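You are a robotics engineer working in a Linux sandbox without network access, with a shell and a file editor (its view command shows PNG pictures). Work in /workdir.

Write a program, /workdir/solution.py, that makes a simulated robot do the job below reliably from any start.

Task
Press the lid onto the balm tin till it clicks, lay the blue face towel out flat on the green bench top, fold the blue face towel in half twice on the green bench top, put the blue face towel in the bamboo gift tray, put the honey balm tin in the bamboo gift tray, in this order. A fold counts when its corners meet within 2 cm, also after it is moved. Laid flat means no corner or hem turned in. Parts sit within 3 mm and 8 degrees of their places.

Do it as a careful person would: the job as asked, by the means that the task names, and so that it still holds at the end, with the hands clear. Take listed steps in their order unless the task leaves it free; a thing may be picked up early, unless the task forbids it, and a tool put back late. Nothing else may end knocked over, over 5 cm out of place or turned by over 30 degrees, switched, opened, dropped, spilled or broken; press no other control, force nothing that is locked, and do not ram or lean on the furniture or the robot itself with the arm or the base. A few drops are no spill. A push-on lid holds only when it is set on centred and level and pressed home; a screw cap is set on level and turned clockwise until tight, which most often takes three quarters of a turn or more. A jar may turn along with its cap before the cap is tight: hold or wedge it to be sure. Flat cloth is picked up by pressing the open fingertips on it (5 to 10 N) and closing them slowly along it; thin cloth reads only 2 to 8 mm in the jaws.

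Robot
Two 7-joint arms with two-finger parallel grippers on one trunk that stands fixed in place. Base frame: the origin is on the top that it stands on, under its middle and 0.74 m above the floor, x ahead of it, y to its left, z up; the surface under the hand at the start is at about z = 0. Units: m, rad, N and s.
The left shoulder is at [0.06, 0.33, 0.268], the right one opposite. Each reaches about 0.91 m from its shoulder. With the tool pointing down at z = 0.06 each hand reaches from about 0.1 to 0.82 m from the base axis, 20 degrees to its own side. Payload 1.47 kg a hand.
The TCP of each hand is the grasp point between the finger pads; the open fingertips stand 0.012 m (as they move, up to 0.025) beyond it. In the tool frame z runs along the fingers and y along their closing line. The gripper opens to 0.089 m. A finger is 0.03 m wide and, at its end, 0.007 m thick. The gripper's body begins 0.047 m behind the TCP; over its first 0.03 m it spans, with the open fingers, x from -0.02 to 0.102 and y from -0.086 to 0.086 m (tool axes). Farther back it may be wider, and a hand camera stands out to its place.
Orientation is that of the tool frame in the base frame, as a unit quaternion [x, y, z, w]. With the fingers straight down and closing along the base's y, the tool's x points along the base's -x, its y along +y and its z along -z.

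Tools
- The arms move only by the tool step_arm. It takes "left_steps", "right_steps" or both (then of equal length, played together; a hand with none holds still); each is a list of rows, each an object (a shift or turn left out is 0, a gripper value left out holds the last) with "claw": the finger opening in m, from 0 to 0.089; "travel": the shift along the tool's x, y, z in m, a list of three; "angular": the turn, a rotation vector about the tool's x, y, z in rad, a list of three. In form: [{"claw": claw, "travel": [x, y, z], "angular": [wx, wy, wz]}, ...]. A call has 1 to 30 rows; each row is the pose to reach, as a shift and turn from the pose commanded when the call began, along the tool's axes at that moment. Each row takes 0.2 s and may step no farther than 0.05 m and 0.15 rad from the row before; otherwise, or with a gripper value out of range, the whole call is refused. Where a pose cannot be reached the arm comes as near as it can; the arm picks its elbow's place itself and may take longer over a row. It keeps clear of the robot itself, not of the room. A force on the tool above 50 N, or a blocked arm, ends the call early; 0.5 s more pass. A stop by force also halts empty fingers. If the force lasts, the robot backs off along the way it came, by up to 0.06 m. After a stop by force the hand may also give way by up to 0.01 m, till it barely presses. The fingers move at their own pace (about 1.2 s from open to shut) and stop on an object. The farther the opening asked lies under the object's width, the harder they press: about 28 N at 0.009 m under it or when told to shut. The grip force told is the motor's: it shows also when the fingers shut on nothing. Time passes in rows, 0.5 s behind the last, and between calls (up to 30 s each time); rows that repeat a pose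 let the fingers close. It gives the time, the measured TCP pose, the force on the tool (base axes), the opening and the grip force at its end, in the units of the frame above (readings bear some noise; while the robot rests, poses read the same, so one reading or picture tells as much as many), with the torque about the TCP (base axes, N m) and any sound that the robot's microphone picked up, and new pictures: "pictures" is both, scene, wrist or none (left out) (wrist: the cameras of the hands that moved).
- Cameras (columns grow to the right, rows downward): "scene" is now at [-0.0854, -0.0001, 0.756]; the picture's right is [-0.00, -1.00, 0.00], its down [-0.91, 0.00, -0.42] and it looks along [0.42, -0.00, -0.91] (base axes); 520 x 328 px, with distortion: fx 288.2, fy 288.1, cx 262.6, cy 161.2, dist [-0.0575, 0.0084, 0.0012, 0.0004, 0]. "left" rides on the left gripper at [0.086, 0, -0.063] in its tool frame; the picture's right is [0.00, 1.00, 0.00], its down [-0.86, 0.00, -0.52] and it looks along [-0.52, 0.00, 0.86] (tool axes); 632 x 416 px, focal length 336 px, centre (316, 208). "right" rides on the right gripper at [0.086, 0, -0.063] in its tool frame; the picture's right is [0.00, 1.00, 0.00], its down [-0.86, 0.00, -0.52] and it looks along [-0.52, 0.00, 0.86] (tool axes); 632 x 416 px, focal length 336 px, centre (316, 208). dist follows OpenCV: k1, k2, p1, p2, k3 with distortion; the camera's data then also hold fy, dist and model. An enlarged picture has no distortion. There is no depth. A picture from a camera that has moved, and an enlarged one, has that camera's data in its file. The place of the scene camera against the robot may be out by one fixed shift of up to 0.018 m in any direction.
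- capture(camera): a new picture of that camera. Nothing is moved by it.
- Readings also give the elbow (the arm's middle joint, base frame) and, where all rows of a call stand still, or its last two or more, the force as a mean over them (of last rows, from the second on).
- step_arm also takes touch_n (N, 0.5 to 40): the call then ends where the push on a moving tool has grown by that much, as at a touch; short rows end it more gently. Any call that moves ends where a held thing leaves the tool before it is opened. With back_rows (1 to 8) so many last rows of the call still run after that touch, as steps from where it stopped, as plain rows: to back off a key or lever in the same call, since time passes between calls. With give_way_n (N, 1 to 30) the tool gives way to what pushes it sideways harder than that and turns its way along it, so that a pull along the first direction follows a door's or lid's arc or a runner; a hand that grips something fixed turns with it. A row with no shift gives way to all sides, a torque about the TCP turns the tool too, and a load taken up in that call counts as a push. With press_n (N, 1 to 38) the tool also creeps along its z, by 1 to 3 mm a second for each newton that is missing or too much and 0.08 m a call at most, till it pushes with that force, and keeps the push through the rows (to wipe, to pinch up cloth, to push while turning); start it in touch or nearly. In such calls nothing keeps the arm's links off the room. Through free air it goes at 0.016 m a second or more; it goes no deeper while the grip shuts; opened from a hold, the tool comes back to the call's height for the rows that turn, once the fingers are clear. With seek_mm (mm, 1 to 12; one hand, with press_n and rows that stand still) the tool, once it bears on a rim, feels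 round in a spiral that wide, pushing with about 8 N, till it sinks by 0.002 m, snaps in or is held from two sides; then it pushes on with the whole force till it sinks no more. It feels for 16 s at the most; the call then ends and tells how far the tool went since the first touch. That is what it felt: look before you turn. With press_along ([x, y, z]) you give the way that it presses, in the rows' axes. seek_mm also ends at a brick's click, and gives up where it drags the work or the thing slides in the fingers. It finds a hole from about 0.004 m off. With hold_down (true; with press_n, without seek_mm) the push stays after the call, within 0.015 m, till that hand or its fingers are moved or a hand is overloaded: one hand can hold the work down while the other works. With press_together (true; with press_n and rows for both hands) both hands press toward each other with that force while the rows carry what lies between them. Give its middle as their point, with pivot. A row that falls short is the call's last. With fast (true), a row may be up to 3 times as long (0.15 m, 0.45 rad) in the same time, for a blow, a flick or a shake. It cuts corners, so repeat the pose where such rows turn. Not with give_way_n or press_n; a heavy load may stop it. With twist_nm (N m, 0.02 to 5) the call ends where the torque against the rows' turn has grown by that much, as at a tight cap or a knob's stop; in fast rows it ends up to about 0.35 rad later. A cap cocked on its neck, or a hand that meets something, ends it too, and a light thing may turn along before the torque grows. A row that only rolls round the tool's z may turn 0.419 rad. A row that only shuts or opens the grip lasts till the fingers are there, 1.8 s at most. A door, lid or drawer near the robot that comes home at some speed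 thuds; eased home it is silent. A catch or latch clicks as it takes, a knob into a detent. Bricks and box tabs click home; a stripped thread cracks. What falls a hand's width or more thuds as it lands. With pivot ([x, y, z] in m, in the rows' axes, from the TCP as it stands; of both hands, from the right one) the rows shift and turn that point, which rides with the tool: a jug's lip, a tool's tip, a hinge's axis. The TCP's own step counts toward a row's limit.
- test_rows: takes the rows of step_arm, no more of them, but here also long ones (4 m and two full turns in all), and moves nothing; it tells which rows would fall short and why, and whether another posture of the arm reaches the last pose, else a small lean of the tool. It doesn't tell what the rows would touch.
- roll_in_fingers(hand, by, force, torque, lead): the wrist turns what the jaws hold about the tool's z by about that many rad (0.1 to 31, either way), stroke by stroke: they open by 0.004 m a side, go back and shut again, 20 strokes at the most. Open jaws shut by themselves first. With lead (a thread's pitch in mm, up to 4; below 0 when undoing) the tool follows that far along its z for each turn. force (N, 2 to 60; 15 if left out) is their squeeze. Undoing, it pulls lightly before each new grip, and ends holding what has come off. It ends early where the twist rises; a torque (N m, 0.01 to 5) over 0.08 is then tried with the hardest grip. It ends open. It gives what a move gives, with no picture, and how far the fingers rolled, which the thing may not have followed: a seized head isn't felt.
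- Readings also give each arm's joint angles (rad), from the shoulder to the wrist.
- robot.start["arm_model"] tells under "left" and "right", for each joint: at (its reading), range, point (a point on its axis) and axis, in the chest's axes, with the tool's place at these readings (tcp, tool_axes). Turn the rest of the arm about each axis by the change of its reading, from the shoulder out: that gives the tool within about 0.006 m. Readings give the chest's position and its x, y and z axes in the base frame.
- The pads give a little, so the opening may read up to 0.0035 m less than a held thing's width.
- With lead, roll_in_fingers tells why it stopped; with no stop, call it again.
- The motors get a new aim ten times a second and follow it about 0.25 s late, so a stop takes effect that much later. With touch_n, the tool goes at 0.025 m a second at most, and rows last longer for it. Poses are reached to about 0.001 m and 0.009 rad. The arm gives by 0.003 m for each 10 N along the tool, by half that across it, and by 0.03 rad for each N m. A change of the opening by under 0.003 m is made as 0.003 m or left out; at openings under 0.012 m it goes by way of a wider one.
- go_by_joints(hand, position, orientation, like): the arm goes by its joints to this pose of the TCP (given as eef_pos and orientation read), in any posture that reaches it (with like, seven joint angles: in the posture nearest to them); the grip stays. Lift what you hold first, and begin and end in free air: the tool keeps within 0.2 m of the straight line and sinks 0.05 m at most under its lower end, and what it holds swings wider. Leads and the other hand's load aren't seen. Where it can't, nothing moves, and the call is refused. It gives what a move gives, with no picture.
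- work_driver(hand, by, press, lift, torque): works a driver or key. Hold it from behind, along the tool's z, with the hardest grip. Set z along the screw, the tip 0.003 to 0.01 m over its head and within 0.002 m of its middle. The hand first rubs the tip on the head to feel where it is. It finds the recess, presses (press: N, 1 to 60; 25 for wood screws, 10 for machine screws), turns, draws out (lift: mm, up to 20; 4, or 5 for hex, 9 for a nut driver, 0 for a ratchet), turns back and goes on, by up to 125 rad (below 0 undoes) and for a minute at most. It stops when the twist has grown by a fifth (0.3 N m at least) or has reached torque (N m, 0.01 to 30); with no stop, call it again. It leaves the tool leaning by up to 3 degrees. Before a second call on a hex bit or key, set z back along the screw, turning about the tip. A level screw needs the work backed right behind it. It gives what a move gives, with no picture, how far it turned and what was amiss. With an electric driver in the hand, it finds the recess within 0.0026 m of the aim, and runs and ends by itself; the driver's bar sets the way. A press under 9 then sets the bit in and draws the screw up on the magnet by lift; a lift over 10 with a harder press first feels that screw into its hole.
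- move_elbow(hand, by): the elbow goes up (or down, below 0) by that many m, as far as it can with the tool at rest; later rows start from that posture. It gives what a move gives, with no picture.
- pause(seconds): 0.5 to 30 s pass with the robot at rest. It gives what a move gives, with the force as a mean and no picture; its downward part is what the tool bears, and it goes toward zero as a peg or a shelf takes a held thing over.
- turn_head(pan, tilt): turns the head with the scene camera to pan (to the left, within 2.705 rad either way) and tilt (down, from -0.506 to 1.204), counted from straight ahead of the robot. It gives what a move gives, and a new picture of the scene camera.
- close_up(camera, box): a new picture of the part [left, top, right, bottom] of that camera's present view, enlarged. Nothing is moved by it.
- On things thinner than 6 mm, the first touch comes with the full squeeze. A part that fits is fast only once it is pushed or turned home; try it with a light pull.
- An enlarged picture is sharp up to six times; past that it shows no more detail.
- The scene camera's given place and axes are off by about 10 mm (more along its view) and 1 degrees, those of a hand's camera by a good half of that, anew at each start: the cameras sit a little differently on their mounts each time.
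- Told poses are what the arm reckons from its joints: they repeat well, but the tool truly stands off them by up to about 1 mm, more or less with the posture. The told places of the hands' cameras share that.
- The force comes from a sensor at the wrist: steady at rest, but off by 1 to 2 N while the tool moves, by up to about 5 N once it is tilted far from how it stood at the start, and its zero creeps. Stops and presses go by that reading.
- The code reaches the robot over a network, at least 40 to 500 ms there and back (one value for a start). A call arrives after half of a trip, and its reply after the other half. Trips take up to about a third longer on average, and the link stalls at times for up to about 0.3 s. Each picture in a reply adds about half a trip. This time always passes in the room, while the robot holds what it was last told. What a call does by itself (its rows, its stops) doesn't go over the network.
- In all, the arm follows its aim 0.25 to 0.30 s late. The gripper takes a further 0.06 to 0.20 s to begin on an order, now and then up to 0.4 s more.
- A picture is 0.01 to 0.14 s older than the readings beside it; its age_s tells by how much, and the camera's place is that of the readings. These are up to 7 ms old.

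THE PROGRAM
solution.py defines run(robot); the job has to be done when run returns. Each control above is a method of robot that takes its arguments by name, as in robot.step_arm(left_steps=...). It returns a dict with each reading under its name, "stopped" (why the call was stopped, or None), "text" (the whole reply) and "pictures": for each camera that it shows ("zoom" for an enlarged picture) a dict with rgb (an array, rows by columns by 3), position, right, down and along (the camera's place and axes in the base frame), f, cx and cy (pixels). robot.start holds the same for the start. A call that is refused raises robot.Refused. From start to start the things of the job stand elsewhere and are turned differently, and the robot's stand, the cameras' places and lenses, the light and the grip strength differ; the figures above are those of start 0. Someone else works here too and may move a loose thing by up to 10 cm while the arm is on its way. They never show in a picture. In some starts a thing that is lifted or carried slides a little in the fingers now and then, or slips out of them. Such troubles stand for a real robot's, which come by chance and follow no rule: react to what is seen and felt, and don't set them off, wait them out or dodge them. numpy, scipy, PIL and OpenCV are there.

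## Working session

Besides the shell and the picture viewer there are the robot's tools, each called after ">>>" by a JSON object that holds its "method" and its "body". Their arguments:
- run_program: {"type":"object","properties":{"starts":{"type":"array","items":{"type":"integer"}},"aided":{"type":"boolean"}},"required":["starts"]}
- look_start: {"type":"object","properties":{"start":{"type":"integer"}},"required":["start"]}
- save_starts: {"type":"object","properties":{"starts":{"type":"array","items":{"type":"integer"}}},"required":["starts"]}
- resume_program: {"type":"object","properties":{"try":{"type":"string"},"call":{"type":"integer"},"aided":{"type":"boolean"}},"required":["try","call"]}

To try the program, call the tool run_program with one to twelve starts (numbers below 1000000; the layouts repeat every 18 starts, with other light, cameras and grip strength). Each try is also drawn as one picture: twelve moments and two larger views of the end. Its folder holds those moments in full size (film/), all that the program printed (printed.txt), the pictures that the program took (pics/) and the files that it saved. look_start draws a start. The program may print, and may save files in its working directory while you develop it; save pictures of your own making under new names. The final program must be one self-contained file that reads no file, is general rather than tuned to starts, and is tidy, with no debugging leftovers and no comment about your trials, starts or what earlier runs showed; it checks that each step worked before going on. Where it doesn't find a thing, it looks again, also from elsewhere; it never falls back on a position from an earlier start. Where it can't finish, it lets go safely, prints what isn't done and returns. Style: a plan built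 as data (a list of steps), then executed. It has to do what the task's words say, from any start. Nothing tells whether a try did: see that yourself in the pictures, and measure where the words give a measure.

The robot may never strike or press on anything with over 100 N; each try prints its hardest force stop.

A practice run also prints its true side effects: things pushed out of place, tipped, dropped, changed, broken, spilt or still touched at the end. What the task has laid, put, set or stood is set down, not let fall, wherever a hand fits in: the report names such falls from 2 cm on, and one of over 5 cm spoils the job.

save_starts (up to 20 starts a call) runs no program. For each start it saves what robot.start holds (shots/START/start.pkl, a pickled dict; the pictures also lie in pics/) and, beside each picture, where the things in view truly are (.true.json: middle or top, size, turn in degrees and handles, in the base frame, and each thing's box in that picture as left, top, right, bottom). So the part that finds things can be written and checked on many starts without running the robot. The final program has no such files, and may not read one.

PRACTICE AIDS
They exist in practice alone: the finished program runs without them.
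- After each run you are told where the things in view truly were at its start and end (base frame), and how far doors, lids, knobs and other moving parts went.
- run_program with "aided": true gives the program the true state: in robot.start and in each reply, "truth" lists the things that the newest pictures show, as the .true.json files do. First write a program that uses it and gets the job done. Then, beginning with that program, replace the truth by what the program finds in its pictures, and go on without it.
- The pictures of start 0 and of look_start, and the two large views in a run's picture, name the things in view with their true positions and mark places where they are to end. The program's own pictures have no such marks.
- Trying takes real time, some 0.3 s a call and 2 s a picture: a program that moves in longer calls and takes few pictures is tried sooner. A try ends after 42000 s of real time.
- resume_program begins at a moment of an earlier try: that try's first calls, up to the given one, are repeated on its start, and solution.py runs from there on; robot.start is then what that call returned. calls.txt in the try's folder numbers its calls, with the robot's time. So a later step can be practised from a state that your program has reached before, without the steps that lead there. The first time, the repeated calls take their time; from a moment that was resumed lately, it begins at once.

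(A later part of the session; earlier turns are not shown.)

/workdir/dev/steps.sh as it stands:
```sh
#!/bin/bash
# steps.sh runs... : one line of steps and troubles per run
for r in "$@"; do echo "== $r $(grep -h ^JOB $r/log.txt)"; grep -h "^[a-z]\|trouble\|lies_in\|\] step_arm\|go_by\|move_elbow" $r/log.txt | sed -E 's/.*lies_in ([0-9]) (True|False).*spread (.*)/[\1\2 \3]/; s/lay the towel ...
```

```bash
cd /workdir; cat src/b_sight.py src/c_cloth.py src/d_work.py
```

```text
# ---------------------------------------------------------------- sight

CELL = 0.003                                # the bench is mapped in cells of this size
GRID = np.stack(np.meshgrid(np.arange(-0.12, 0.9, CELL), np.arange(-1.0, 0.85, CELL), indexing="ij"), -1)
FINGERTIPS = np.array([[-0.0492, 0.0225, 0.101], [0.0492, 0.0225, 0.101]])  # open, in a true hand camera's axes
TRAY_RIM, TRAY_FLOOR, TRAY_INSIDE = 0.028, 0.005, np.array([0.2, 0.326])
YELLOW_RADIUS = {"lid": 0.0215, "tin": 0.0235}      # of the lid's label and of the balm


def cell(xy):
    index = np.round((np.asarray(xy)[..., :2] - GRID[0, 0]) / CELL).astype(int)
    return index[..., 0].clip(0, GRID.shape[0] - 1), index[..., 1].clip(0, GRID.shape[1] - 1)


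def opened(mask, size):
    return cv2.morphologyEx(mask.astype(np.uint8), cv2.MORPH_OPEN, np.ones((size, size))) > 0


def grown(mask, size):
    return cv2.dilate(mask.astype(np.uint8), np.ones((size, size))) > 0


def outlines(mask):
    """The outlines of a mask's patches, the largest first."""
    found, nesting = cv2.findContours(mask.astype(np.uint8), cv2.RETR_CCOMP, cv2.CHAIN_APPROX_NONE)
    return sorted((c[:, 0] for i, c in enumerate(found) if nesting[0, i, 3] < 0), key=cv2.contourArea, reverse=True)


def finger_mask(rgb):
    """The black fingers, which enter a hand camera's picture from below."""
    soft = cv2.GaussianBlur(rgb.astype(np.float32), (0, 0), 0.7)
    grey = soft.mean(2)
    dark, light = np.percentile(grey[-40:], 6), np.median(grey[:len(grey) * 3 // 4])
    colour = cv2.GaussianBlur(soft - grey[..., None], (0, 0), 1.0)
    tinge = np.linalg.norm(colour - np.median(colour[-40:][grey[-40:] < dark + 8], axis=0), axis=2)
    _, labels = cv2.connectedComponents(opened(grey + tinge < dark + 0.4 * (light - dark), 5).astype(np.uint8))
    return np.isin(labels, labels[-1]) & (labels > 0)


def find_fingertips(picture):
    """Where a hand camera sees its open fingertips, from the picture's centre and over the focal length."""
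    rows, columns = np.nonzero(opened(finger_mask(picture["rgb"]), 9))
    seen = []
    for half in (columns < picture["cx"], columns >= picture["cx"]):
        if half.sum() < 2000:
            return None
        end = half & (rows < rows[half].min() + 4)
        if np.ptp(columns[end]) > 36:
            return None
        seen.append([columns[end].mean() - picture["cx"], rows[end].mean() - 1.5 - picture["cy"]])
    seen = np.array(seen) / picture["f"]
    (left, right), slant = seen[:, 0], seen[0, 1] - seen[1, 1]
    return seen if abs(slant) < 0.025 and 0.65 < right - left < 1.45 and abs(left + right) < 0.4 else None


def mount_error(fingertips):
    """The likeliest shift and turn of a hand camera on its mount."""
    def misfit(error):
        points = Rotation.from_rotvec(-error[3:]).apply(FINGERTIPS - error[:3])
        return np.r_[(points[:, :2] / points[:, 2:] - fingertips).ravel() / 0.0015,
                     error / [0.004, 0.004, 0.008, 0.006, 0.006, 0.006]]

    return least_squares(misfit, np.zeros(6)).x


def commonest(colours, guess):
    for _ in range(6):
        near = colours[np.linalg.norm(colours - guess, axis=1) < 0.07]
        guess = near.mean(0) if len(near) > 200 else guess
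    return guess


class View:
    """A hand camera's picture with its corrected place, and its colours as against the bench's."""

    def __init__(self, picture, mount, tint):
        told = np.array([picture["right"], picture["down"], picture["along"]]).T
        self.place = picture["position"] + told @ mount[:3]
        self.axes = told @ Rotation.from_rotvec(mount[3:]).as_matrix()
        self.focal, self.centre = picture["f"], np.array([picture["cx"], picture["cy"]])
        logs = np.log(cv2.GaussianBlur(picture["rgb"].astype(np.float32), (0, 0), 1.0) + 6)
        self.light, chroma = logs.mean(2), logs[..., [0, 2]] - logs[..., 1:2]
        self.known = ~grown(finger_mask(picture["rgb"]), 7)
        if tint is None:
            near = np.stack([self.from_above(chroma[..., i]) for i in (0, 1)], -1)[
                self.from_above(self.known) & (GRID[..., 0] < 0.55) & (np.abs(GRID[..., 1]) < 0.45)]
            tint = commonest(near, np.median(near, axis=0))
        self.tint = tint
        self.red, self.blue = np.moveaxis(chroma - tint, -1, 0).astype(np.float32)
        self.greenish = (np.hypot(self.red, self.blue) < 0.11) & self.known
        self.edges = np.hypot(*np.gradient(cv2.GaussianBlur(logs[..., 0], (0, 0), 1.0)))

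    def bare(self):
        """The cells that show bare bench: wide stretches of its colour without an edge."""
        _, labels = cv2.connectedComponents(opened(self.greenish & (self.edges < 0.02), 3).astype(np.uint8), connectivity=4)
        labels = cv2.remap(labels.astype(np.float32), self.pixels(GRID, 0.0).clip(-9, 9999), None, cv2.INTER_NEAREST).astype(int)
        areas = np.bincount(labels.ravel()) * CELL ** 2
        return (labels > 0) & (areas[labels] > 0.017)

    def rays(self, pixels):
        return np.c_[(np.atleast_2d(pixels) - self.centre) / self.focal, np.ones(len(np.atleast_2d(pixels)))] @ self.axes.T

    def ground(self, pixels, z):
        rays = self.rays(pixels)
        return self.place[:2] + rays[:, :2] * (z - self.place[2]) / rays[:, 2:]

    def pixels(self, xy, z):
        seen = (np.concatenate([xy, np.full(xy.shape[:-1] + (1,), z)], -1) - self.place) @ self.axes
        return (self.centre + self.focal * seen[..., :2] / np.maximum(seen[..., 2:], 1e-3)).astype(np.float32)

    def from_above(self, layer, z=0.0, points=GRID):
        """A layer of the picture sampled at an array of points on a level plane."""
        sample = cv2.remap(layer.astype(np.float32), self.pixels(points, z).clip(-9, 9999), None, cv2.INTER_LINEAR)
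        return sample > 0.5 if layer.dtype == bool else sample

    def cut_off(self, outline):
        """Which points of an outline lie at the picture's border or at the fingers."""
        rim = grown(~np.pad(self.known, 1), 7)[1:-1, 1:-1]
        return rim[outline[:, 1], outline[:, 0]]


def find_walls(view):
    """Where the bench ends ahead and to the right."""
    votes = 2.0 * view.from_above(view.greenish) - view.from_above(view.known & (view.blue - view.red < 0.3))
    votes = votes * (GRID[..., 0] > 0.1) * (GRID[..., 1] < 0.0)
    within = np.cumsum(np.cumsum(votes, 0)[:, ::-1], 1)[:, ::-1]
    corner = GRID[np.unravel_index(within.argmax(), within.shape)]
    return corner if corner[0] > 0.45 and corner[1] < -0.4 else None


class Tray:
    """The tray as one view shows it. Its own axes point away from the robot and to the left."""

    def __init__(self, view, outline):
        middle, size, turn = cv2.minAreaRect(view.ground(outline, TRAY_RIM).astype(np.float32))
        length = way(np.radians(turn) + (size[1] > size[0]) * np.pi / 2)
        self.middle, self.size, self.length = np.array(middle), np.sort(size), length * np.sign(length[1])
        self.axes = np.array([-across(self.length), self.length])
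        self.whole = not view.cut_off(outline).any()
        self.right_edge = self.middle[1] - np.abs(self.axes[:, 1]) @ TRAY_INSIDE / 2

    def local(self, xy):
        return (np.asarray(xy)[..., :2] - self.middle) @ self.axes.T

    def at(self, ahead, left):
        return self.middle + np.array([ahead, left]) @ self.axes

    def holds(self, xy, margin):
        return bool((np.abs(self.local(xy)) < TRAY_INSIDE / 2 - margin).all())


def find_tray(view):
    for outline in outlines(opened((view.red - view.blue > 0.3) & (view.blue < -0.12) & view.known, 3))[:1]:
        tray = Tray(view, outline)
        if tray.size[0] > 0.08:
            return tray
    return None


def fit_disc(view, outline, radius):
    """The middle in space of a round face of known radius, its slope and the outline's misfit."""
    rays = view.rays(outline)

    def misfit(disc):
        normal = np.r_[-disc[3:], 1]
        points = view.place + rays * ((disc[:3] - view.place) @ normal / (rays @ normal))[:, None]
        return np.r_[np.linalg.norm(points - disc[:3], axis=1) - radius, 0.008 * disc[3:]] / 0.0005

    fit = least_squares(misfit, np.r_[view.ground(outline, 0.02).mean(0), 0.02, 0, 0], loss="soft_l1")
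    return fit.x[:3], fit.x[3:], 0.0005 * np.sqrt(np.mean(fit.fun ** 2))


def find_discs(view):
    """The yellow faces in view: the lid's label, which bears print, and the balm in the open tin."""
    found = {}
    for level in (-0.04, 0.0, 0.04, 0.08, 0.14, 0.22, 0.32, 0.45):
        for outline in outlines(opened((view.blue < -level) & view.known, 3)):
            extent = np.sort(cv2.minAreaRect(view.ground(outline, 0.02).astype(np.float32))[1])
            if not 0.025 < extent[0] <= extent[1] < 0.07 or len(outline) < 50 or view.cut_off(outline).mean() > 0.1:
                continue
            hull = np.zeros(view.light.shape, np.uint8)
            cv2.fillConvexPoly(hull, cv2.convexHull(outline), 1)
            depth = cv2.distanceTransform(hull, cv2.DIST_L2, 3)
            face = depth > 0.35 * depth.max()
            strokes = cv2.morphologyEx(np.where(hull, view.light, view.light[face].min()).astype(np.float32),
                                       cv2.MORPH_BLACKHAT, np.ones((int(0.3 * depth.max()) * 2 + 1,) * 2))
            print_depth = np.percentile(strokes[face], 90)
            kind = "lid" if print_depth > 0.06 else "tin"
            rim = outlines(hull)[0]
            place, slope, error = fit_disc(view, rim, YELLOW_RADIUS[kind])
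            doubt = abs(level + np.log(0.58 + 0.5 * np.exp(np.median(view.blue[face]))))   # 0: half way to the rim's colour
            if error < 0.001 and -0.005 < place[2] < 0.055 and doubt < found.get(kind, {"doubt": 1})["doubt"]:
                found[kind] = {"place": place, "slope": slope, "doubt": doubt}
    return found


# ---------------------------------------------------------------- the towel's shape

TOWEL_LENGTH, TOWEL_WIDTH = 0.41, 0.295


def blue_mask(view):
    return opened((view.blue - view.red > 0.24) & (view.red < -0.04) & view.known, 3)


def fit_line(points):
    """A point and the direction of the line that most of the points keep to."""
    line = cv2.fitLine(np.asarray(points, np.float32), cv2.DIST_HUBER, 0.001, 1e-5, 1e-3).ravel().astype(float)
    return line[2:], line[:2]


def crossing(first, second):
    (a, u), (b, v) = first, second
    return a + u * ((b - a) @ across(v)) / (u @ across(v))


def distances(points, a, b):
    """From each point to the stretch between a and b."""
    share = np.clip((points - a) @ (b - a) / gap(a, b) ** 2, 0, 1)
    return np.linalg.norm(points - a - share[:, None] * (b - a), axis=1)


class Corner:
    """A point of the towel's outline, with the directions of the two edges that leave it."""

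    def __init__(self, place, edges):
        self.place, self.edges = place, edges
        self.inward = unit(edges[0] + edges[1])
        self.opening = float(np.arccos(edges[0] @ edges[1]))


class Cloth:
    """The towel's outline on the bench as one view shows it, in points 2 mm apart."""

    def __init__(self, view, outline, z):
        self.view, self.z = view, z
        rough = gaussian_filter1d(view.ground(outline, z), 1.0, axis=0, mode="wrap")
        run = np.r_[0, np.cumsum(np.linalg.norm(np.diff(rough, axis=0), axis=1))]
        marks = np.arange(0, run[-1], 0.002)
        self.points = np.stack([np.interp(marks, run, column) for column in rough.T], 1)
        self.seen = np.interp(marks, run, view.cut_off(outline)) == 0
        self.whole = bool(self.seen.all())
        moments = cv2.moments(self.points.astype(np.float32) * 1000)
        self.middle = np.array([moments["m10"], moments["m01"]]) / moments["m00"] / 1000
        self.spread = moments["m00"] / 1e6 / (TOWEL_LENGTH * TOWEL_WIDTH)

    def depth(self, xy):
        """How far a point lies inside the outline."""
        return cv2.pointPolygonTest(self.points.astype(np.float32) * 1000, tuple(1000.0 * xy), True) / 1000

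    def corners(self, span=15):
        ahead, behind = (np.roll(self.points, shift, 0) - self.points for shift in (-span, span))
        openings = np.abs(wrap(np.arctan2(*ahead.T) - np.arctan2(*behind.T)))
        found = []
        for i in np.nonzero((openings == minimum_filter1d(openings, 2 * span + 1, mode="wrap")) & (openings < 2.3))[0]:
            sides = [(i + sign * np.arange(3, span + 8)) % len(self.points) for sign in (1, -1)]
            sides = [side[self.seen[side]] for side in sides]
            if not self.seen[i] or min(map(len, sides)) < 8 or self.depth(self.points[i] + (ahead[i] + behind[i]) / 3) < 0:
                continue
            lines = [fit_line(self.points[side]) for side in sides]
            edges = [u * np.sign(u @ (a - self.points[i])) for a, u in lines]
            sharp = crossing(*lines) if abs(edges[0] @ edges[1]) < 0.9 else self.points[i]
            found.append(Corner(sharp if gap(sharp, self.points[i]) < 0.008 else self.points[i], edges))
        return found

    def quad(self):
        """The corners of the four-sided figure that fits best (near left, far left, far right, near right),
        and how far figure and outline stray from each other."""
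        box = cv2.boxPoints(cv2.minAreaRect(self.points.astype(np.float32) * 1000)).astype(float) / 1000
        box = np.array(sorted(box, key=lambda p: -angle(p - box.mean(0))))
        owner = np.argmin([distances(self.points, a, b) for a, b in zip(box, np.roll(box, -1, 0))], axis=0)
        if np.bincount(owner, minlength=4).min() < 10:
            return box, np.inf
        lines = [fit_line(self.points[owner == side]) for side in range(4)]
        quad = np.array([crossing(lines[side - 1], lines[side]) for side in range(4)])
        stray = np.min([distances(self.points, a, b) for a, b in zip(quad, np.roll(quad, -1, 0))], axis=0).max()
        return quad, max(stray, *(-self.depth(corner) for corner in quad))

    def smooth(self):
        """Whether no edge shows well inside the outline, as that of a turned corner would."""
        inside = cv2.fillPoly(np.zeros(GRID.shape[:2], np.uint8), [np.stack(cell(self.points)[::-1], 1).astype(np.int32)], 1)
        inner = CELL * cv2.distanceTransform(inside, cv2.DIST_L2, 5) > 0.024
        return (self.view.from_above(self.view.edges, self.z)[inner] > 0.05).sum() < 16

    def edge_along(self, a, b):
        """How plainly an edge shows along the middle of the stretch from a to b."""
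        band = np.linspace(a, b, 41)[12:29, None] + np.linspace(-0.03, 0.03, 61)[:, None] * across(unit(b - a))
        return float(np.percentile(self.view.from_above(self.view.edges, 0.01, band).max(1), 25))


def cloth_patches(view, z):
    """What shows of the towel, the largest patch first."""
    return [Cloth(view, outline, z) for outline in outlines(blue_mask(view)) if cv2.contourArea(outline) > 1500]


def find_cloth(view, z=0.005):
    return next(iter(cloth_patches(view, z)), None)


# ---------------------------------------------------------------- the work place

PARKED = {"left": pose((0.36, 0.46), 0.25, 0.4), "right": pose((0.36, -0.30), 0.30, 0.1)}


def looking_down(hand, xy, height, heading=0.0):
    """The pose that holds a hand's camera plumb over a point, with the fingers out of its way."""
    p = pose(xy, height, heading, 0.35 * way(heading))
    p[:3] -= axes(p) @ [0.086, 0, -0.063 - TIP]
    return in_reach(hand, p)


def away(xy):
    return np.linalg.norm(GRID - np.asarray(xy)[:2], axis=-1)


class Bench:
    """What the hands' cameras have shown of the work place."""

    def __init__(self, rig):
        self.rig = rig
        self.fingertips = {hand: [] for hand in SIDE}
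        self.tints = dict.fromkeys(SIDE)
        self.bare = np.zeros(GRID.shape[:2], bool)
        self.discs = {}
        self.view, self.tray = None, None
        for hand, picture in rig.state.get("pictures", {}).items():
            self.calibrate(hand, picture)

    def calibrate(self, hand, picture):
        seen = find_fingertips(picture) if hand in SIDE and self.rig.width(hand) > OPEN - 0.001 else None
        if seen is not None:
            self.fingertips[hand].append(seen)

    def look(self, hand):
        picture = self.rig.call("capture", camera=hand)["pictures"][hand]
        self.calibrate(hand, picture)
        if not self.fingertips[hand]:
            raise Trouble(f"the {hand} camera doesn't show its fingertips")
        self.view = view = View(picture, mount_error(np.median(self.fingertips[hand], axis=0)), self.tints[hand])
        self.tints[hand] = view.tint
        known = view.from_above(view.known)
        self.bare[known] = view.bare()[known]
        return view

    def look_from(self, hand, p):
        self.rig.travel({hand: p}, claw=OPEN, rest=1)
        return self.look(hand)

    def park(self, *hands):
        goals = {hand: PARKED[hand] for hand in hands or SIDE if gap(self.rig.pose(hand), PARKED[hand]) > 0.02}
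        if goals:
            self.rig.travel(goals, claw=OPEN)

    def clear(self):
        return all(self.rig.pose(hand)[2] > 0.15 for hand in SIDE)

    def find_walls(self):
        self.park("left")
        for xy, heading in (((0.33, -0.25), 2.4), ((0.36, -0.28), 2.1), ((0.38, -0.18), 2.6)):
            walls = find_walls(self.look_from("right", pose(xy, 0.31, heading)))
            if walls is not None:
                self.rig.walls, self.rig.walls_seen = walls, True
                return self.park("right")
        raise Trouble("the bench's edges are not in sight")

    def find_tray(self):
        """Looks down on the whole tray; gives that view."""
        x = self.rig.walls[0] - 0.24
        places = [(x, 0.3), (x, 0.1), (x, 0.5), (x - 0.1, 0.3)] if self.tray is None else [self.tray.middle, (x, 0.3)]
        for _ in range(6):
            view = self.look_from("left", looking_down("left", places.pop(0), 0.46))
            tray = find_tray(view)
            if tray and tray.whole:
                self.tray = tray
                return view
            places = ([tray.middle] if tray else []) + places + [(x, 0.2), (x, 0.4)]
        raise Trouble("the tray is not in sight")

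    def survey(self):
        self.find_walls()
        self.find_tray()

    def surveyed(self):
        return self.rig.walls_seen and self.tray is not None

    def zone(self):
        """The far left corner of where the towel is spread out: beside the tray, clear of the walls,
        and so that the near right corner is not too close to the right arm's base."""
        x = min(0.58, self.rig.walls[0] - 0.10)
        least = self.rig.walls[1] + TOWEL_LENGTH + 0.12
        options = np.linspace(max(least, self.tray.right_edge - 0.08), least, 30)
        near_right = np.c_[np.full(30, x - TOWEL_WIDTH), options - TOWEL_LENGTH + 0.02] - BASE["right"]
        return np.array([x, options[np.argmin(10 * beyond(0.22, np.linalg.norm(near_right, axis=1)) + np.abs(options - 0.1))]])

    def find_disc(self, kind):
        """Looks round the left arm's base till the lid or the tin shows; gives its rough place."""
        sweep = [(-0.1, 0.33), (-1.1, 0.27), (0.9, 0.31), (-0.7, 0.48), (0.3, 0.45), (1.8, 0.28), (-0.55, 0.25), (0.4, 0.25)]
        while kind not in self.discs and sweep:
            outward, distance = sweep.pop(0)
            xy = np.minimum(BASE["left"] + distance * way(outward), [self.rig.walls[0] - 0.14, np.inf])
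            view = self.look_from("left", pose(xy, 0.2, outward))
            self.discs.update({name: disc["place"] for name, disc in find_discs(view).items()})
        if kind not in self.discs:
            raise Trouble(f"the {kind} is not in sight")
        return self.discs[kind]

    def free_spot(self, clearance, nearest, cost):
        """The bare spot in the left hand's reach where a cost, given on the grid, is least."""
        bare = ~opened(~self.bare, 3)
        room = CELL * cv2.distanceTransform(bare.astype(np.uint8), cv2.DIST_L2, 5)
        fit = ((room > clearance) & (away(BASE["left"]) > nearest) & (away(BASE["left"]) < 0.6) & (away((0, 0)) > 0.2)
               & (GRID[..., 0] < self.rig.walls[0] - 0.17) & (GRID[..., 0] > 0.02) & (GRID[..., 1] > -0.16))
        if not fit.any():
            raise Trouble("no free spot is in sight")
        return GRID[fit][cost[fit].argmin()]
```

```bash
cd /workdir; cat src/e_tin.py; cat dev/full_run.py; cat dev/build.sh
```

```text
# ---------------------------------------------------------------- the tin and its lid

DISC_WIDTH = 0.054
GRIP_DEPTH = {"lid": 0.0105, "tin": 0.019}      # of the fingertips under the top
HEIGHT = {"lid": 0.012, "tin": 0.026, "shut": 0.028}
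BOARD_TOP = 0.01


def disc_grip(place, z, heading, lean):
    """The pose for a round thing, leaning back about the closing line, with the fingers' lowest edge at z."""
    xy = np.asarray(place)[:2] - 0.025 * lean * way(heading)
    return pose(xy, z + 0.015 * np.sin(lean) - shortening(DISC_WIDTH), heading, -lean * way(heading))


def least_lean(place, heading):
    return next((a for a in np.arange(0, 0.46, 0.025) if overreach("left", disc_grip(place, 0, heading, a)) == 0), None)


class Tin:
    """The left hand's work on the tin. Once it is shut, it is known by its lid."""

    def __init__(self, rig, bench):
        self.rig, self.bench = rig, bench
        self.spot, self.fast = None, False

    def choose_grip(self, kind, place, slope, lean):
        """The heading and lean that keep the fingers clear of other things and across the thing's slope."""
        options = []
        for turn in np.arange(-1.5, 1.51, 0.15):
            heading = azimuth("left", place) + turn
            needed = least_lean(place, heading)
            line = across(way(heading))
            if needed is None or gap(place, BASE["left"]) - 0.086 * abs(np.sin(turn)) < 0.1:
                continue
            if any(near_post(backed(disc_grip(place, 0, heading, max(needed, lean)), by)) for by in (0, 0.1)):
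                continue
            fingers = np.array([[place[:2] + side * out * line + along * way(heading)
                                 for out in (0.036, 0.041, 0.046) for along in (-0.015, 0, 0.015)] for side in (-1, 1)])
            cost = ((~self.bench.bare[cell(fingers)]).mean(1) ** 2).sum() + 6 * abs(slope @ line) + needed + 0.1 * abs(turn)
            for name, other in self.bench.discs.items():
                cost += 200 * (name != kind) * beyond(0.036, np.linalg.norm(fingers - other[:2], axis=-1).min())
            options.append((cost, heading, max(needed, lean)))
        if not options:
            raise Trouble(f"the {kind} is out of reach")
        return min(options)[1:]

    def sight(self, kind, lean=0.0):
        """Hovers over the lid or tin, which may have been moved, till it lies right under the fingers."""
        lost = None
        for _ in range(4):
            place = self.bench.find_disc(kind)
            if lost is not None and gap(place, lost) < 0.015:
                place = self.tip_over(place)
            heading, slant = self.choose_grip(kind, place, np.zeros(2), lean)
            seen = find_discs(self.bench.look_from("left", in_reach("left", backed(disc_grip(place, place[2], heading, slant), 0.09))))
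            del self.bench.discs[kind]
            self.bench.discs.update({name: disc["place"] for name, disc in seen.items()})
            if kind in seen and gap(seen[kind]["place"], place) < 0.025:
                return seen[kind]
            lost = None if kind in seen else place
        raise Trouble(f"the {kind} is not where it showed")

    def tip_over(self, place):
        """A face that shows from aside but not from above stands on its rim: nudges it onto its back; gives its new place."""
        side = unit(self.bench.view.place[:2] - place[:2])
        heading = nearest_heading("left", place, angle(side))
        start, end = (in_reach("left", pose(place[:2] + by * side, DISC_WIDTH - 0.01, heading)) for by in (0.045, -0.025))
        self.rig.travel({"left": start}, claw=0.0)
        self.rig.move({"left": end}, step=0.005, touch_n=4)
        return np.r_[place[:2] - 0.05 * side, HEIGHT["shut"]]

    def squeeze(self):
        self.rig.set_claw(["left"], 0.03)
        self.check_hold()

    def check_hold(self):
        if not 0.046 < self.rig.width("left") < 0.06:
            raise Trouble("the left hand holds neither tin nor lid")

    def pick(self, kind, depth, lean=0.0):
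        """Takes the lid or tin; gives the lean of the grip."""
        disc = self.sight(kind, lean)
        place = disc["place"]
        heading, lean = self.choose_grip(kind, place, disc["slope"], lean)
        grip = disc_grip(place, max(0.0015, place[2] - depth), heading, lean)
        self.rig.move({"left": [backed(grip, 0.07), backed(grip, depth + 0.008)]}, claw=0.074)
        if self.rig.move({"left": grip}, step=0.004, touch_n=3):
            short = self.rig.pose("left")[2] - grip[2]
            if short > depth - 0.006:
                raise Trouble(f"a finger came down on the {kind}")
            self.rig.move({"left": raised(grip, grip[2] + short + 0.0045)})
        self.squeeze()
        return lean

    def carry(self, goal, standing):
        """Takes the held thing to a pose, no higher than what lies on the way calls for.
        `standing` is the hand's height at which the thing would stand on the bench."""
        places = rows_along({"left": self.rig.pose("left")}, {"left": self.rig.arc("left", goal, 0)}, 0.02)["left"]
        tops = [TRAY_RIM for p in places if self.bench.tray.holds(p, -0.045)]
        tops += [disc[2] for disc in self.bench.discs.values() for p in places if gap(p, disc) < 0.075]
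        self.rig.travel({"left": goal}, height=standing + max([BOARD_TOP] + tops) + 0.009, step=0.03)

    def lift(self, kind, depth, spot, heading):
        """Takes the lid or tin; gives the hand's pose that would stand it on a spot of the bench."""
        lean = self.pick(kind, depth, least_lean(spot, heading))
        height = self.bench.discs.pop(kind)[2] - HEIGHT["shut" if self.fast else kind]
        if self.fast:
            self.bench.discs.clear()
        return raised(disc_grip(spot, 0, heading, lean), self.rig.pose("left")[2] - max(0, height))

    def set_down(self, drop, press=None):
        """Lowers the held thing till it bears, and lets go."""
        self.check_hold()
        here = self.rig.pose("left")
        if not self.rig.move({"left": raised(here, here[2] - drop)}, step=0.0025, touch_n=2):
            raise Trouble("nothing bore the thing that was set down")
        self.check_hold()
        if press:
            self.rig.call("step_arm", left_steps=[{}] * 4, press_n=press)
        self.rig.set_claw(["left"], self.rig.width("left") + 0.022)

    def move_to(self, kind, depth, spot, heading):
        """Stands the lid or tin on a spot of the bench."""
        down = self.lift(kind, depth, spot, heading)
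        self.carry(raised(down, max(down[2] + 0.019, self.rig.pose("left")[2] + 0.01)), down[2])
        self.set_down(0.045)
        self.bench.discs[kind] = np.r_[spot, HEIGHT[kind]]

    def centre(self, spot, z, heading):
        """Squeezes a thing from two sides, which centres it under the hand; ends holding it."""
        for turn in (np.pi / 4, -np.pi / 4):
            self.rig.set_claw(["left"], 0.08)
            self.rig.move({"left": disc_grip(spot, z, heading + turn, 0)})
            self.squeeze()

    def work_spot(self, kind, other):
        """A free spot near the lid or tin and apart from the other one; for the tin, out of the towel's way if there is one."""
        cost = (away(self.bench.find_disc(kind)) + 20 * beyond(0.28, away(BASE["left"])) + 20 * beyond(0.115, away(other))
                + 0.5 * (kind == "tin") * (GRID[..., 1] < self.bench.zone()[1] + 0.16))
        return self.bench.free_spot(0.06, 0.24, cost)

    def lay_lid_aside(self):
        spot = self.work_spot("lid", self.spot)
        self.move_to("lid", GRIP_DEPTH["lid"], spot, azimuth("left", self.spot))
        return spot

    def lid_lies_on(self):
        return self.spot is not None and gap(self.bench.find_disc("lid"), self.spot) < 0.045

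    def stand(self):
        """Stands the open tin level on a known spot of the bench."""
        if self.lid_lies_on():
            self.lay_lid_aside()
        self.spot = None
        spot = self.work_spot("tin", self.bench.find_disc("lid"))
        heading = azimuth("left", spot)
        self.move_to("tin", GRIP_DEPTH["tin"], spot, heading)
        self.centre(spot, 0.008, heading)
        self.rig.set_claw(["left"], 0.08)
        self.spot = spot

    def stands(self):
        if self.spot is None or self.lid_lies_on():
            return False
        tin = self.sight("tin")
        return gap(tin["place"], self.spot) < 0.006 and tin["place"][2] < HEIGHT["tin"] + 0.008

    def cover(self):
        """Sets the lid on the tin, centred and level."""
        heading = azimuth("left", self.spot)
        self.centre(self.lay_lid_aside(), 0.002, heading)
        del self.bench.discs["lid"]
        self.carry(disc_grip(self.spot, HEIGHT["tin"] + 0.008, heading - np.pi / 4, 0), self.rig.pose("left")[2])
        self.rig.clicked = False
        self.set_down(0.022, press=5)
        self.bench.discs["lid"] = np.r_[self.spot, HEIGHT["shut"]]

    def covered(self):
        lid = self.sight("lid")
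        return (gap(lid["place"], self.spot) < 0.007 and abs(lid["place"][2] - HEIGHT["shut"] - 0.001) < 0.006
                and np.linalg.norm(lid["slope"]) < 0.1)

    def press(self):
        """Pushes on the lid's middle with the shut fingertips, harder and harder, till it clicks.
        Without a click the lid is lifted aside: the tin comes along only if it is fast."""
        over = pose(self.sight("lid")["place"], HEIGHT["shut"] + 0.012, self.rig.pose("left")[3])
        self.rig.move({"left": raised(over, 0.07)}, claw=0.0, rest=5)
        self.rig.move({"left": over})
        self.rig.move({"left": raised(over, HEIGHT["shut"] - 0.004)}, step=0.0025, touch_n=3)
        for force in (12, 22, 31, 38):
            self.rig.call("step_arm", left_steps=[{}] * 7, press_n=force)
            if self.rig.clicked:
                break
        self.rig.move({"left": raised(over, 0.07)})
        if not self.rig.clicked:
            self.lay_lid_aside()
        lid = self.sight("lid")
        self.fast = lid["place"][2] > 0.02 and np.linalg.norm(lid["slope"]) < 0.1

    def shut(self):
        return self.fast

    def set_aside(self):
        if not self.aside():
            cost = 10 * beyond(0.22, away(BASE["left"])) + 50 * beyond(self.bench.zone()[1] + 0.17, GRID[..., 1]) + away(self.spot)
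            spot = self.bench.free_spot(0.045, 0.14, cost)
            self.move_to("lid", GRIP_DEPTH["tin"], spot, azimuth("left", spot))
            self.sight("lid")

    def aside(self):
        return self.bench.find_disc("lid")[1] > self.bench.zone()[1] + 0.13

    def place_in_tray(self):
        """The middle of the widest stretch of the tray's floor that the towel leaves free."""
        cloth = find_cloth(self.bench.find_tray(), 0.02)
        if cloth is None:
            raise Trouble("the towel is not in sight in the tray")
        tray, half = self.bench.tray, TRAY_INSIDE[1] / 2
        covered = tray.local(cloth.points)[:, 1]
        free, end = max((half - covered.max(), 1), (half + covered.min(), -1))
        return end * (half - np.clip(free / 2, DISC_WIDTH / 2 + 0.005, 0.05))

    def pack(self):
        """Carries the shut tin low along the tray's near side, lifts it over the rim and stands it beside the towel."""
        left = self.place_in_tray()
        tray = self.bench.tray
        spot, front = tray.at(0, left), tray.at(-TRAY_INSIDE[0] / 2 - 0.055, left)
        heading = nearest_heading("left", spot, angle(tray.length))
        down = self.lift("lid", GRIP_DEPTH["tin"], spot, heading)
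        self.carry(in_reach("left", pose(front, down[2] + 0.019, heading)), down[2])
        over = raised(down, down[2] + TRAY_RIM + 0.01)
        self.rig.move({"left": [raised(self.rig.pose("left"), over[2]), over, raised(down, down[2] + TRAY_FLOOR + 0.012)]}, step=0.025)
        self.set_down(0.03)
        self.bench.discs["lid"] = np.r_[spot, HEIGHT["shut"] + TRAY_FLOOR]

    def packed(self):
        lid = self.sight("lid")
        return (self.bench.tray.holds(lid["place"], DISC_WIDTH / 2 - 0.005) and np.linalg.norm(lid["slope"]) < 0.14
                and abs(lid["place"][2] - HEIGHT["shut"] - TRAY_FLOOR) < 0.009)
SNAP = True
def run(robot):
    r, plan, b, t, w = wire(robot)
    for k, v in next_job().items():
        globals()[k].update(v)
    plan = [s._replace(tries=min(s.tries, 8 if "flat" in s.name else 3 if "tin" in s.name else 2 if s.name.endswith("half") else 1)) for s in plan]
    finish(execute(plan, r))
#!/bin/bash
# usage: dev/build.sh <<EOF def run... ; builds an experiment
cat /workdir/src/[a-z]_*.py /workdir/dev/log.py /workdir/dev/hooks.py - > /workdir/solution.py
python3 -m py_compile /workdir/solution.py
```

```bash
cd /workdir; dev/steps.sh runs/061_* | sed -E 's/( gbj)+/ gbj/g'; python3 dev/folds.py runs/061_*; python3 dev/packs.py runs/061_*
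```

```text
== runs/061_start126 JOB dict()
 gbj stand cover !the left hand holds neither tin nor lid cover press    [70] step_arm  ['heard: snap'] aside L [1False 0.428] L gbj [1True 1.000] F1 gbj [2True 0.505] F2 [4True 0.252] P gbj PT clear 
== runs/061_start127 JOB dict()
 gbj stand cover press    [61] step_arm  ['heard: snap'] aside L gbj [1False 0.413] L [1False 0.984] L gbj [1True 1.000] F1 gbj [2True 0.507] F2 [4False 0.262] [2False 0.269] [1False 0.272] L gbj [1False 0.558] L gbj [1True 1.012] F1 gbj [2True 0.511] 
== runs/061_start129 JOB dict()
 gbj stand cover !the left hand holds neither tin nor lid cover press    [74] step_arm  ['heard: snap'] aside L gbj [1False 0.588] L gbj    [136] step_arm stopped in row 4 (right hand): the arm was blocked (forearm on something outside); the commanded pose is now the measured one ['the  !stopped in row 4 (right hand): the arm was blocked (forearm on something outside); the commanded pose is now the measured one gbj !an arm would come too near to a wall gbj [1False 0.568] L gbj [1False 0.686] L !the right hand doesn't hold the towel    [204] step_arm stopped in row 3 (right hand): the held thing left the tool; the commanded pose is now the measured one [] !stopped in row 3 (right hand): the held thing left the tool; the commanded pose is now the measured one [1False 0.695] L gbj [1False 0.423] L gbj [1False 0.486] L gbj [1False 0.716] L gbj [1False 0.374] 
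== runs/061_start132 JOB dict()
 gbj stand cover press    [77] step_arm  ['heard: snap'] aside L gbj [1False 0.585] L gbj [1True 1.004] F1 gbj [2True 0.507] F2 [4True 0.253] P gbj PT clear 
== runs/061_start133 JOB dict()
 gbj stand cover press    [59] step_arm  ['heard: snap'] aside L [1False 0.220] L gbj [1False 0.407] L    [134] step_arm stopped in row 4 (left hand): the held thing left the tool; the commanded pose is now the measured one [] [1False 0.369] L    [151] step_arm stopped in row 4 (left hand): the held thing left the tool; the commanded pose is now the measured one [] [1False 0.398] L [1False 0.432] L [1False 0.497] L [1False 0.560] L [1False 0.974] 
== runs/061_start134 JOB dict()
 gbj stand cover press    [80] step_arm  ['heard: snap'] aside L gbj [1False 0.443] L [1False 0.421] L [1False 0.368] L    [166] step_arm stopped in row 4 (left hand): the held thing left the tool; the commanded pose is now the measured one [] gbj [1False 0.435] L    [187] step_arm stopped in row 4 (left hand): the held thing left the tool; the commanded pose is now the measured one [] gbj [1False 0.698] L [1False 0.992] L [1True 1.012] F1 gbj [2True 0.505] F2 [4True 0.250] P gbj PT gbj clear 
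== runs/061_start137 JOB dict()
 gbj stand cover !the left hand holds neither tin nor lid !the lid is out of reach cover !the lid is out of reach !the lid is out of reach cover !the lid is out of reach !the lid is out of reach 
== runs/061_start138 JOB dict()
 gbj stand cover press    [58] step_arm  ['heard: snap'] aside L gbj [1False 0.424] L gbj    [115] step_arm stopped in row 4 (right hand): the held thing left the tool; the commanded pose is now the measured one [] gbj [1True 1.002] F1 gbj [2True 0.508] F2 [4True 0.249] P PT clear 
== runs/061_start139 JOB dict()
 gbj stand cover press    [59] step_arm  ['heard: snap'] aside L [1False 0.435] L gbj [1False 0.999] L [1True 1.010] F1 gbj [2True 0.504] F2 [4True 0.248] P gbj PT clear 
== runs/061_start140 JOB dict()
 gbj stand cover press    [57] step_arm  ['heard: snap'] aside L gbj [1False 0.449] L [1False 0.983] L gbj [1False 1.001] L [1True 1.006] F1 [2True 0.510] F2 [4True 0.250] P gbj PT clear 
== runs/061_start142 JOB dict()
 gbj stand cover press    [57] step_arm  ['heard: snap'] aside L gbj [1False 0.435] L gbj [1True 0.988] F1 gbj [2True 0.507] F2 [4True 0.251] P PT clear 
== runs/061_start152 JOB dict()
 gbj stand cover press    [59] step_arm  ['heard: snap'] aside aside L gbj [1False 0.451] L    [129] step_arm stopped in row 4 (left hand): the held thing left the tool; the commanded pose is now the measured one [] [1False 0.427] L    [146] step_arm stopped in row 4 (left hand): the held thing left the tool; the commanded pose is now the measured one [] [1False 0.429] L    [163] step_arm stopped in row 4 (left hand): the held thing left the tool; the commanded pose is now the measured one [] [1False 0.459] L gbj    [182] step_arm stopped in row 4 (left hand): the held thing left the tool; the commanded pose is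 now the measured one [] [1False 0.456] L    [199] step_arm stopped in row 4 (left hand): the held thing left the tool; the commanded pose is now the measured one [] [1False 0.461] L    [216] step_arm stopped in row 4 (left hand): the held thing left the tool; the commanded pose is now the measured one [] [1False 0.460] L    [233] step_arm stopped in row 4 (left hand): the held thing left the tool; the commanded pose is now the measured one [] [1False 0.448] 
== runs/061_start126
  fold1 True [('0.0049', '13.5'), ('0.0049', '21.8')] A-B (  0   0 z12) D-C (  2   4 z16) B [579.  34.] C [ 600. -383.] [('0.145 0.415 0.148 0.419', '0.0028')]
  lies4  True [('0.0112', '20.9')] A (  1   0 z 9) D ( -4  -5 z17) C ( -2 -15 z21) Bz 4 max 15 [('0.143 0.204 0.151 0.21 ', '0.0032')]
  packed True [('0.0189', '20.5')] A (  3  37 z 8) D (  0  30 z22) C ( -1  28 z36) Bz 8 max 37 
  end    True [('0.0189', '20.5')] A (  3  37 z 8) D (  0  30 z22) C ( -1  28 z36) Bz 8 max 37 
== runs/061_start127
  fold1 True [('0.0032', '25.0'), ('0.0048', '16.6')] A-B ( -4   1 z15) D-C (  0   2 z18) B [571.  69.] C [ 597. -346.] [('0.146 0.42  0.147 0.419', '0.0047')]
  lies4  False [('0.0116', '24.0')] A ( -4   1 z12) D (  0  -9 z16) C (  3 -19 z21) Bz 4 max 21 [('0.146 0.213 0.15  0.215', '0.0055')]
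  fold1 True [('0.0041', '26.0'), ('0.0044', '25.6')] A-B ( -6   0 z13) D-C (  3   2 z19) B [588.  77.] C [ 573. -339.] [('0.149 0.418 0.147 0.42 ', '0.0055')]
== runs/061_start129
== runs/061_start132
  fold1 True [('0.004', '28.0'), ('0.0048', '18.1')] A-B ( -2   2 z13) D-C (  2   4 z16) B [ 582. -149.] C [ 567. -566.] [('0.147 0.417 0.146 0.417', '0.0044')]
  lies4  True [('0.0112', '23.8')] A ( -3   2 z 9) D ( -4  -4 z16) C ( -3 -12 z24) Bz 4 max 14 [('0.146 0.206 0.151 0.206', '0.0032')]
  packed True [('0.0151', '26.2')] A (  0  25 z 8) D ( -1  23 z15) C (  0  22 z27) Bz 8 max 25 
  end    True [('0.0151', '26.2')] A (  0  25 z 8) D ( -1  23 z15) C (  0  22 z27) Bz 8 max 25 
== runs/061_start133
== runs/061_start134
  fold1 True [('0.0064', '5.1'), ('0.0044', '27.5')] A-B ( -2  -2 z25) D-C (  2   6 z18) B [506. -95.] C [ 505. -514.] [('0.146 0.416 0.147 0.42 ', '0.0030')]
  lies4  True [('0.0077', '25.1')] A (  2   0 z 9) D ( -2  -3 z15) C ( -3 -13 z23) Bz 3 max 14 [('0.143 0.204 0.151 0.207', '0.0027')]
  packed True [('0.0191', '27.9')] A ( -2   6 z12) D ( -5   5 z18) C ( -6  -5 z27) Bz 8 max 12 
  end    True [('0.0191', '27.9')] A ( -2   6 z12) D ( -5   5 z18) C ( -6  -5 z27) Bz 8 max 12 
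== runs/061_start137
== runs/061_start138
  fold1 True [('0.0036', '27.7'), ('0.0043', '27.6')] A-B (  4   0 z11) D-C (  2   1 z15) B [543. 156.] C [ 548. -261.] [('0.147 0.42  0.146 0.419', '0.0034')]
  lies4  True [('0.0103', '24.6')] A (  5   1 z 8) D ( -1   2 z17) C (  0 -12 z23) Bz 3 max 14 [('0.145 0.205 0.148 0.205', '0.0027')]
  packed True [('0.0216', '26.8')] A (  5  38 z 8) D (  8  36 z13) C ( 13  25 z35) Bz 8 max 38 
  end    True [('0.0216', '26.8')] A (  5  38 z 8) D (  8  36 z13) C ( 13  25 z35) Bz 8 max 38 
== runs/061_start139
  fold1 True [('0.0044', '27.8'), ('0.0044', '28.1')] A-B ( -2   5 z19) D-C (  3   8 z16) B [576. -49.] C [ 583. -465.] [('0.144 0.419 0.147 0.419', '0.0029')]
  lies4  True [('0.0075', '20.0')] A (  1   5 z 9) D ( -2   4 z14) C ( -6  -5 z23) Bz 3 max 12 [('0.143 0.205 0.149 0.206', '0.0027')]
  packed True [('0.0164', '26.0')] A ( -1  29 z 8) D ( -5  30 z14) C ( -3  23 z35) Bz 8 max 30 
  end    True [('0.0164', '26.0')] A ( -1  29 z 8) D ( -5  30 z14) C ( -3  23 z35) Bz 8 max 30 
== runs/061_start140
  fold1 True [('0.0048', '18.1'), ('0.0044', '27.7')] A-B ( -2   2 z22) D-C (  3   2 z18) B [536. 140.] C [ 541. -276.] [('0.146 0.418 0.148 0.421', '0.0038')]
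  lies4  True [('0.0104', '23.5')] A (  0   4 z11) D ( -4   3 z17) C ( -5  -9 z22) Bz 3 max 14 [('0.145 0.206 0.147 0.207', '0.0030')]
  packed True [('0.0164', '28.2')] A (  1  31 z11) D ( -3  31 z17) C ( -3  23 z41) Bz 8 max 31 
  end    True [('0.0164', '28.2')] A (  1  31 z11) D ( -3  31 z17) C ( -3  23 z41) Bz 8 max 31 
== runs/061_start142
  fold1 True [('0.0036', '25.2'), ('0.006', '6.4')] A-B (  2   5 z12) D-C (  2   8 z15) B [575. 105.] C [ 603. -312.] [('0.146 0.421 0.147 0.415', '0.0038')]
  lies4  True [('0.0076', '22.7')] A (  2   5 z 8) D (  1  -2 z16) C ( -2  -6 z24) Bz 3 max 12 [('0.145 0.212 0.146 0.205', '0.0032')]
  packed True [('0.0176', '23.3')] A ( -3  17 z 8) D (  3  17 z22) C (  4  15 z36) Bz 8 max 17 
  end    True [('0.0176', '23.3')] A ( -3  17 z 8) D (  3  17 z22) C (  4  15 z36) Bz 8 max 17 
== runs/061_start152
061_start126 before   B(  0   0  4) A(  1   0  9) D( -4  -5 17) C( -2 -15 21)
     pinched w18.9 g20 B( 48  29 -5) A( 43  37  1) D( 49  33 30) C( 50  19 56) in 71Traceback (most recent call last):
  File "/workdir/dev/packs.py", line 24, in <module>
    if tag=='packed': print('     packed           ',f3(np.r_[B[:2],0]),'B past fingers %.0f'%(B[1]-R[1]))
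                                                                                                    ^
NameError: name 'R' is not defined
```

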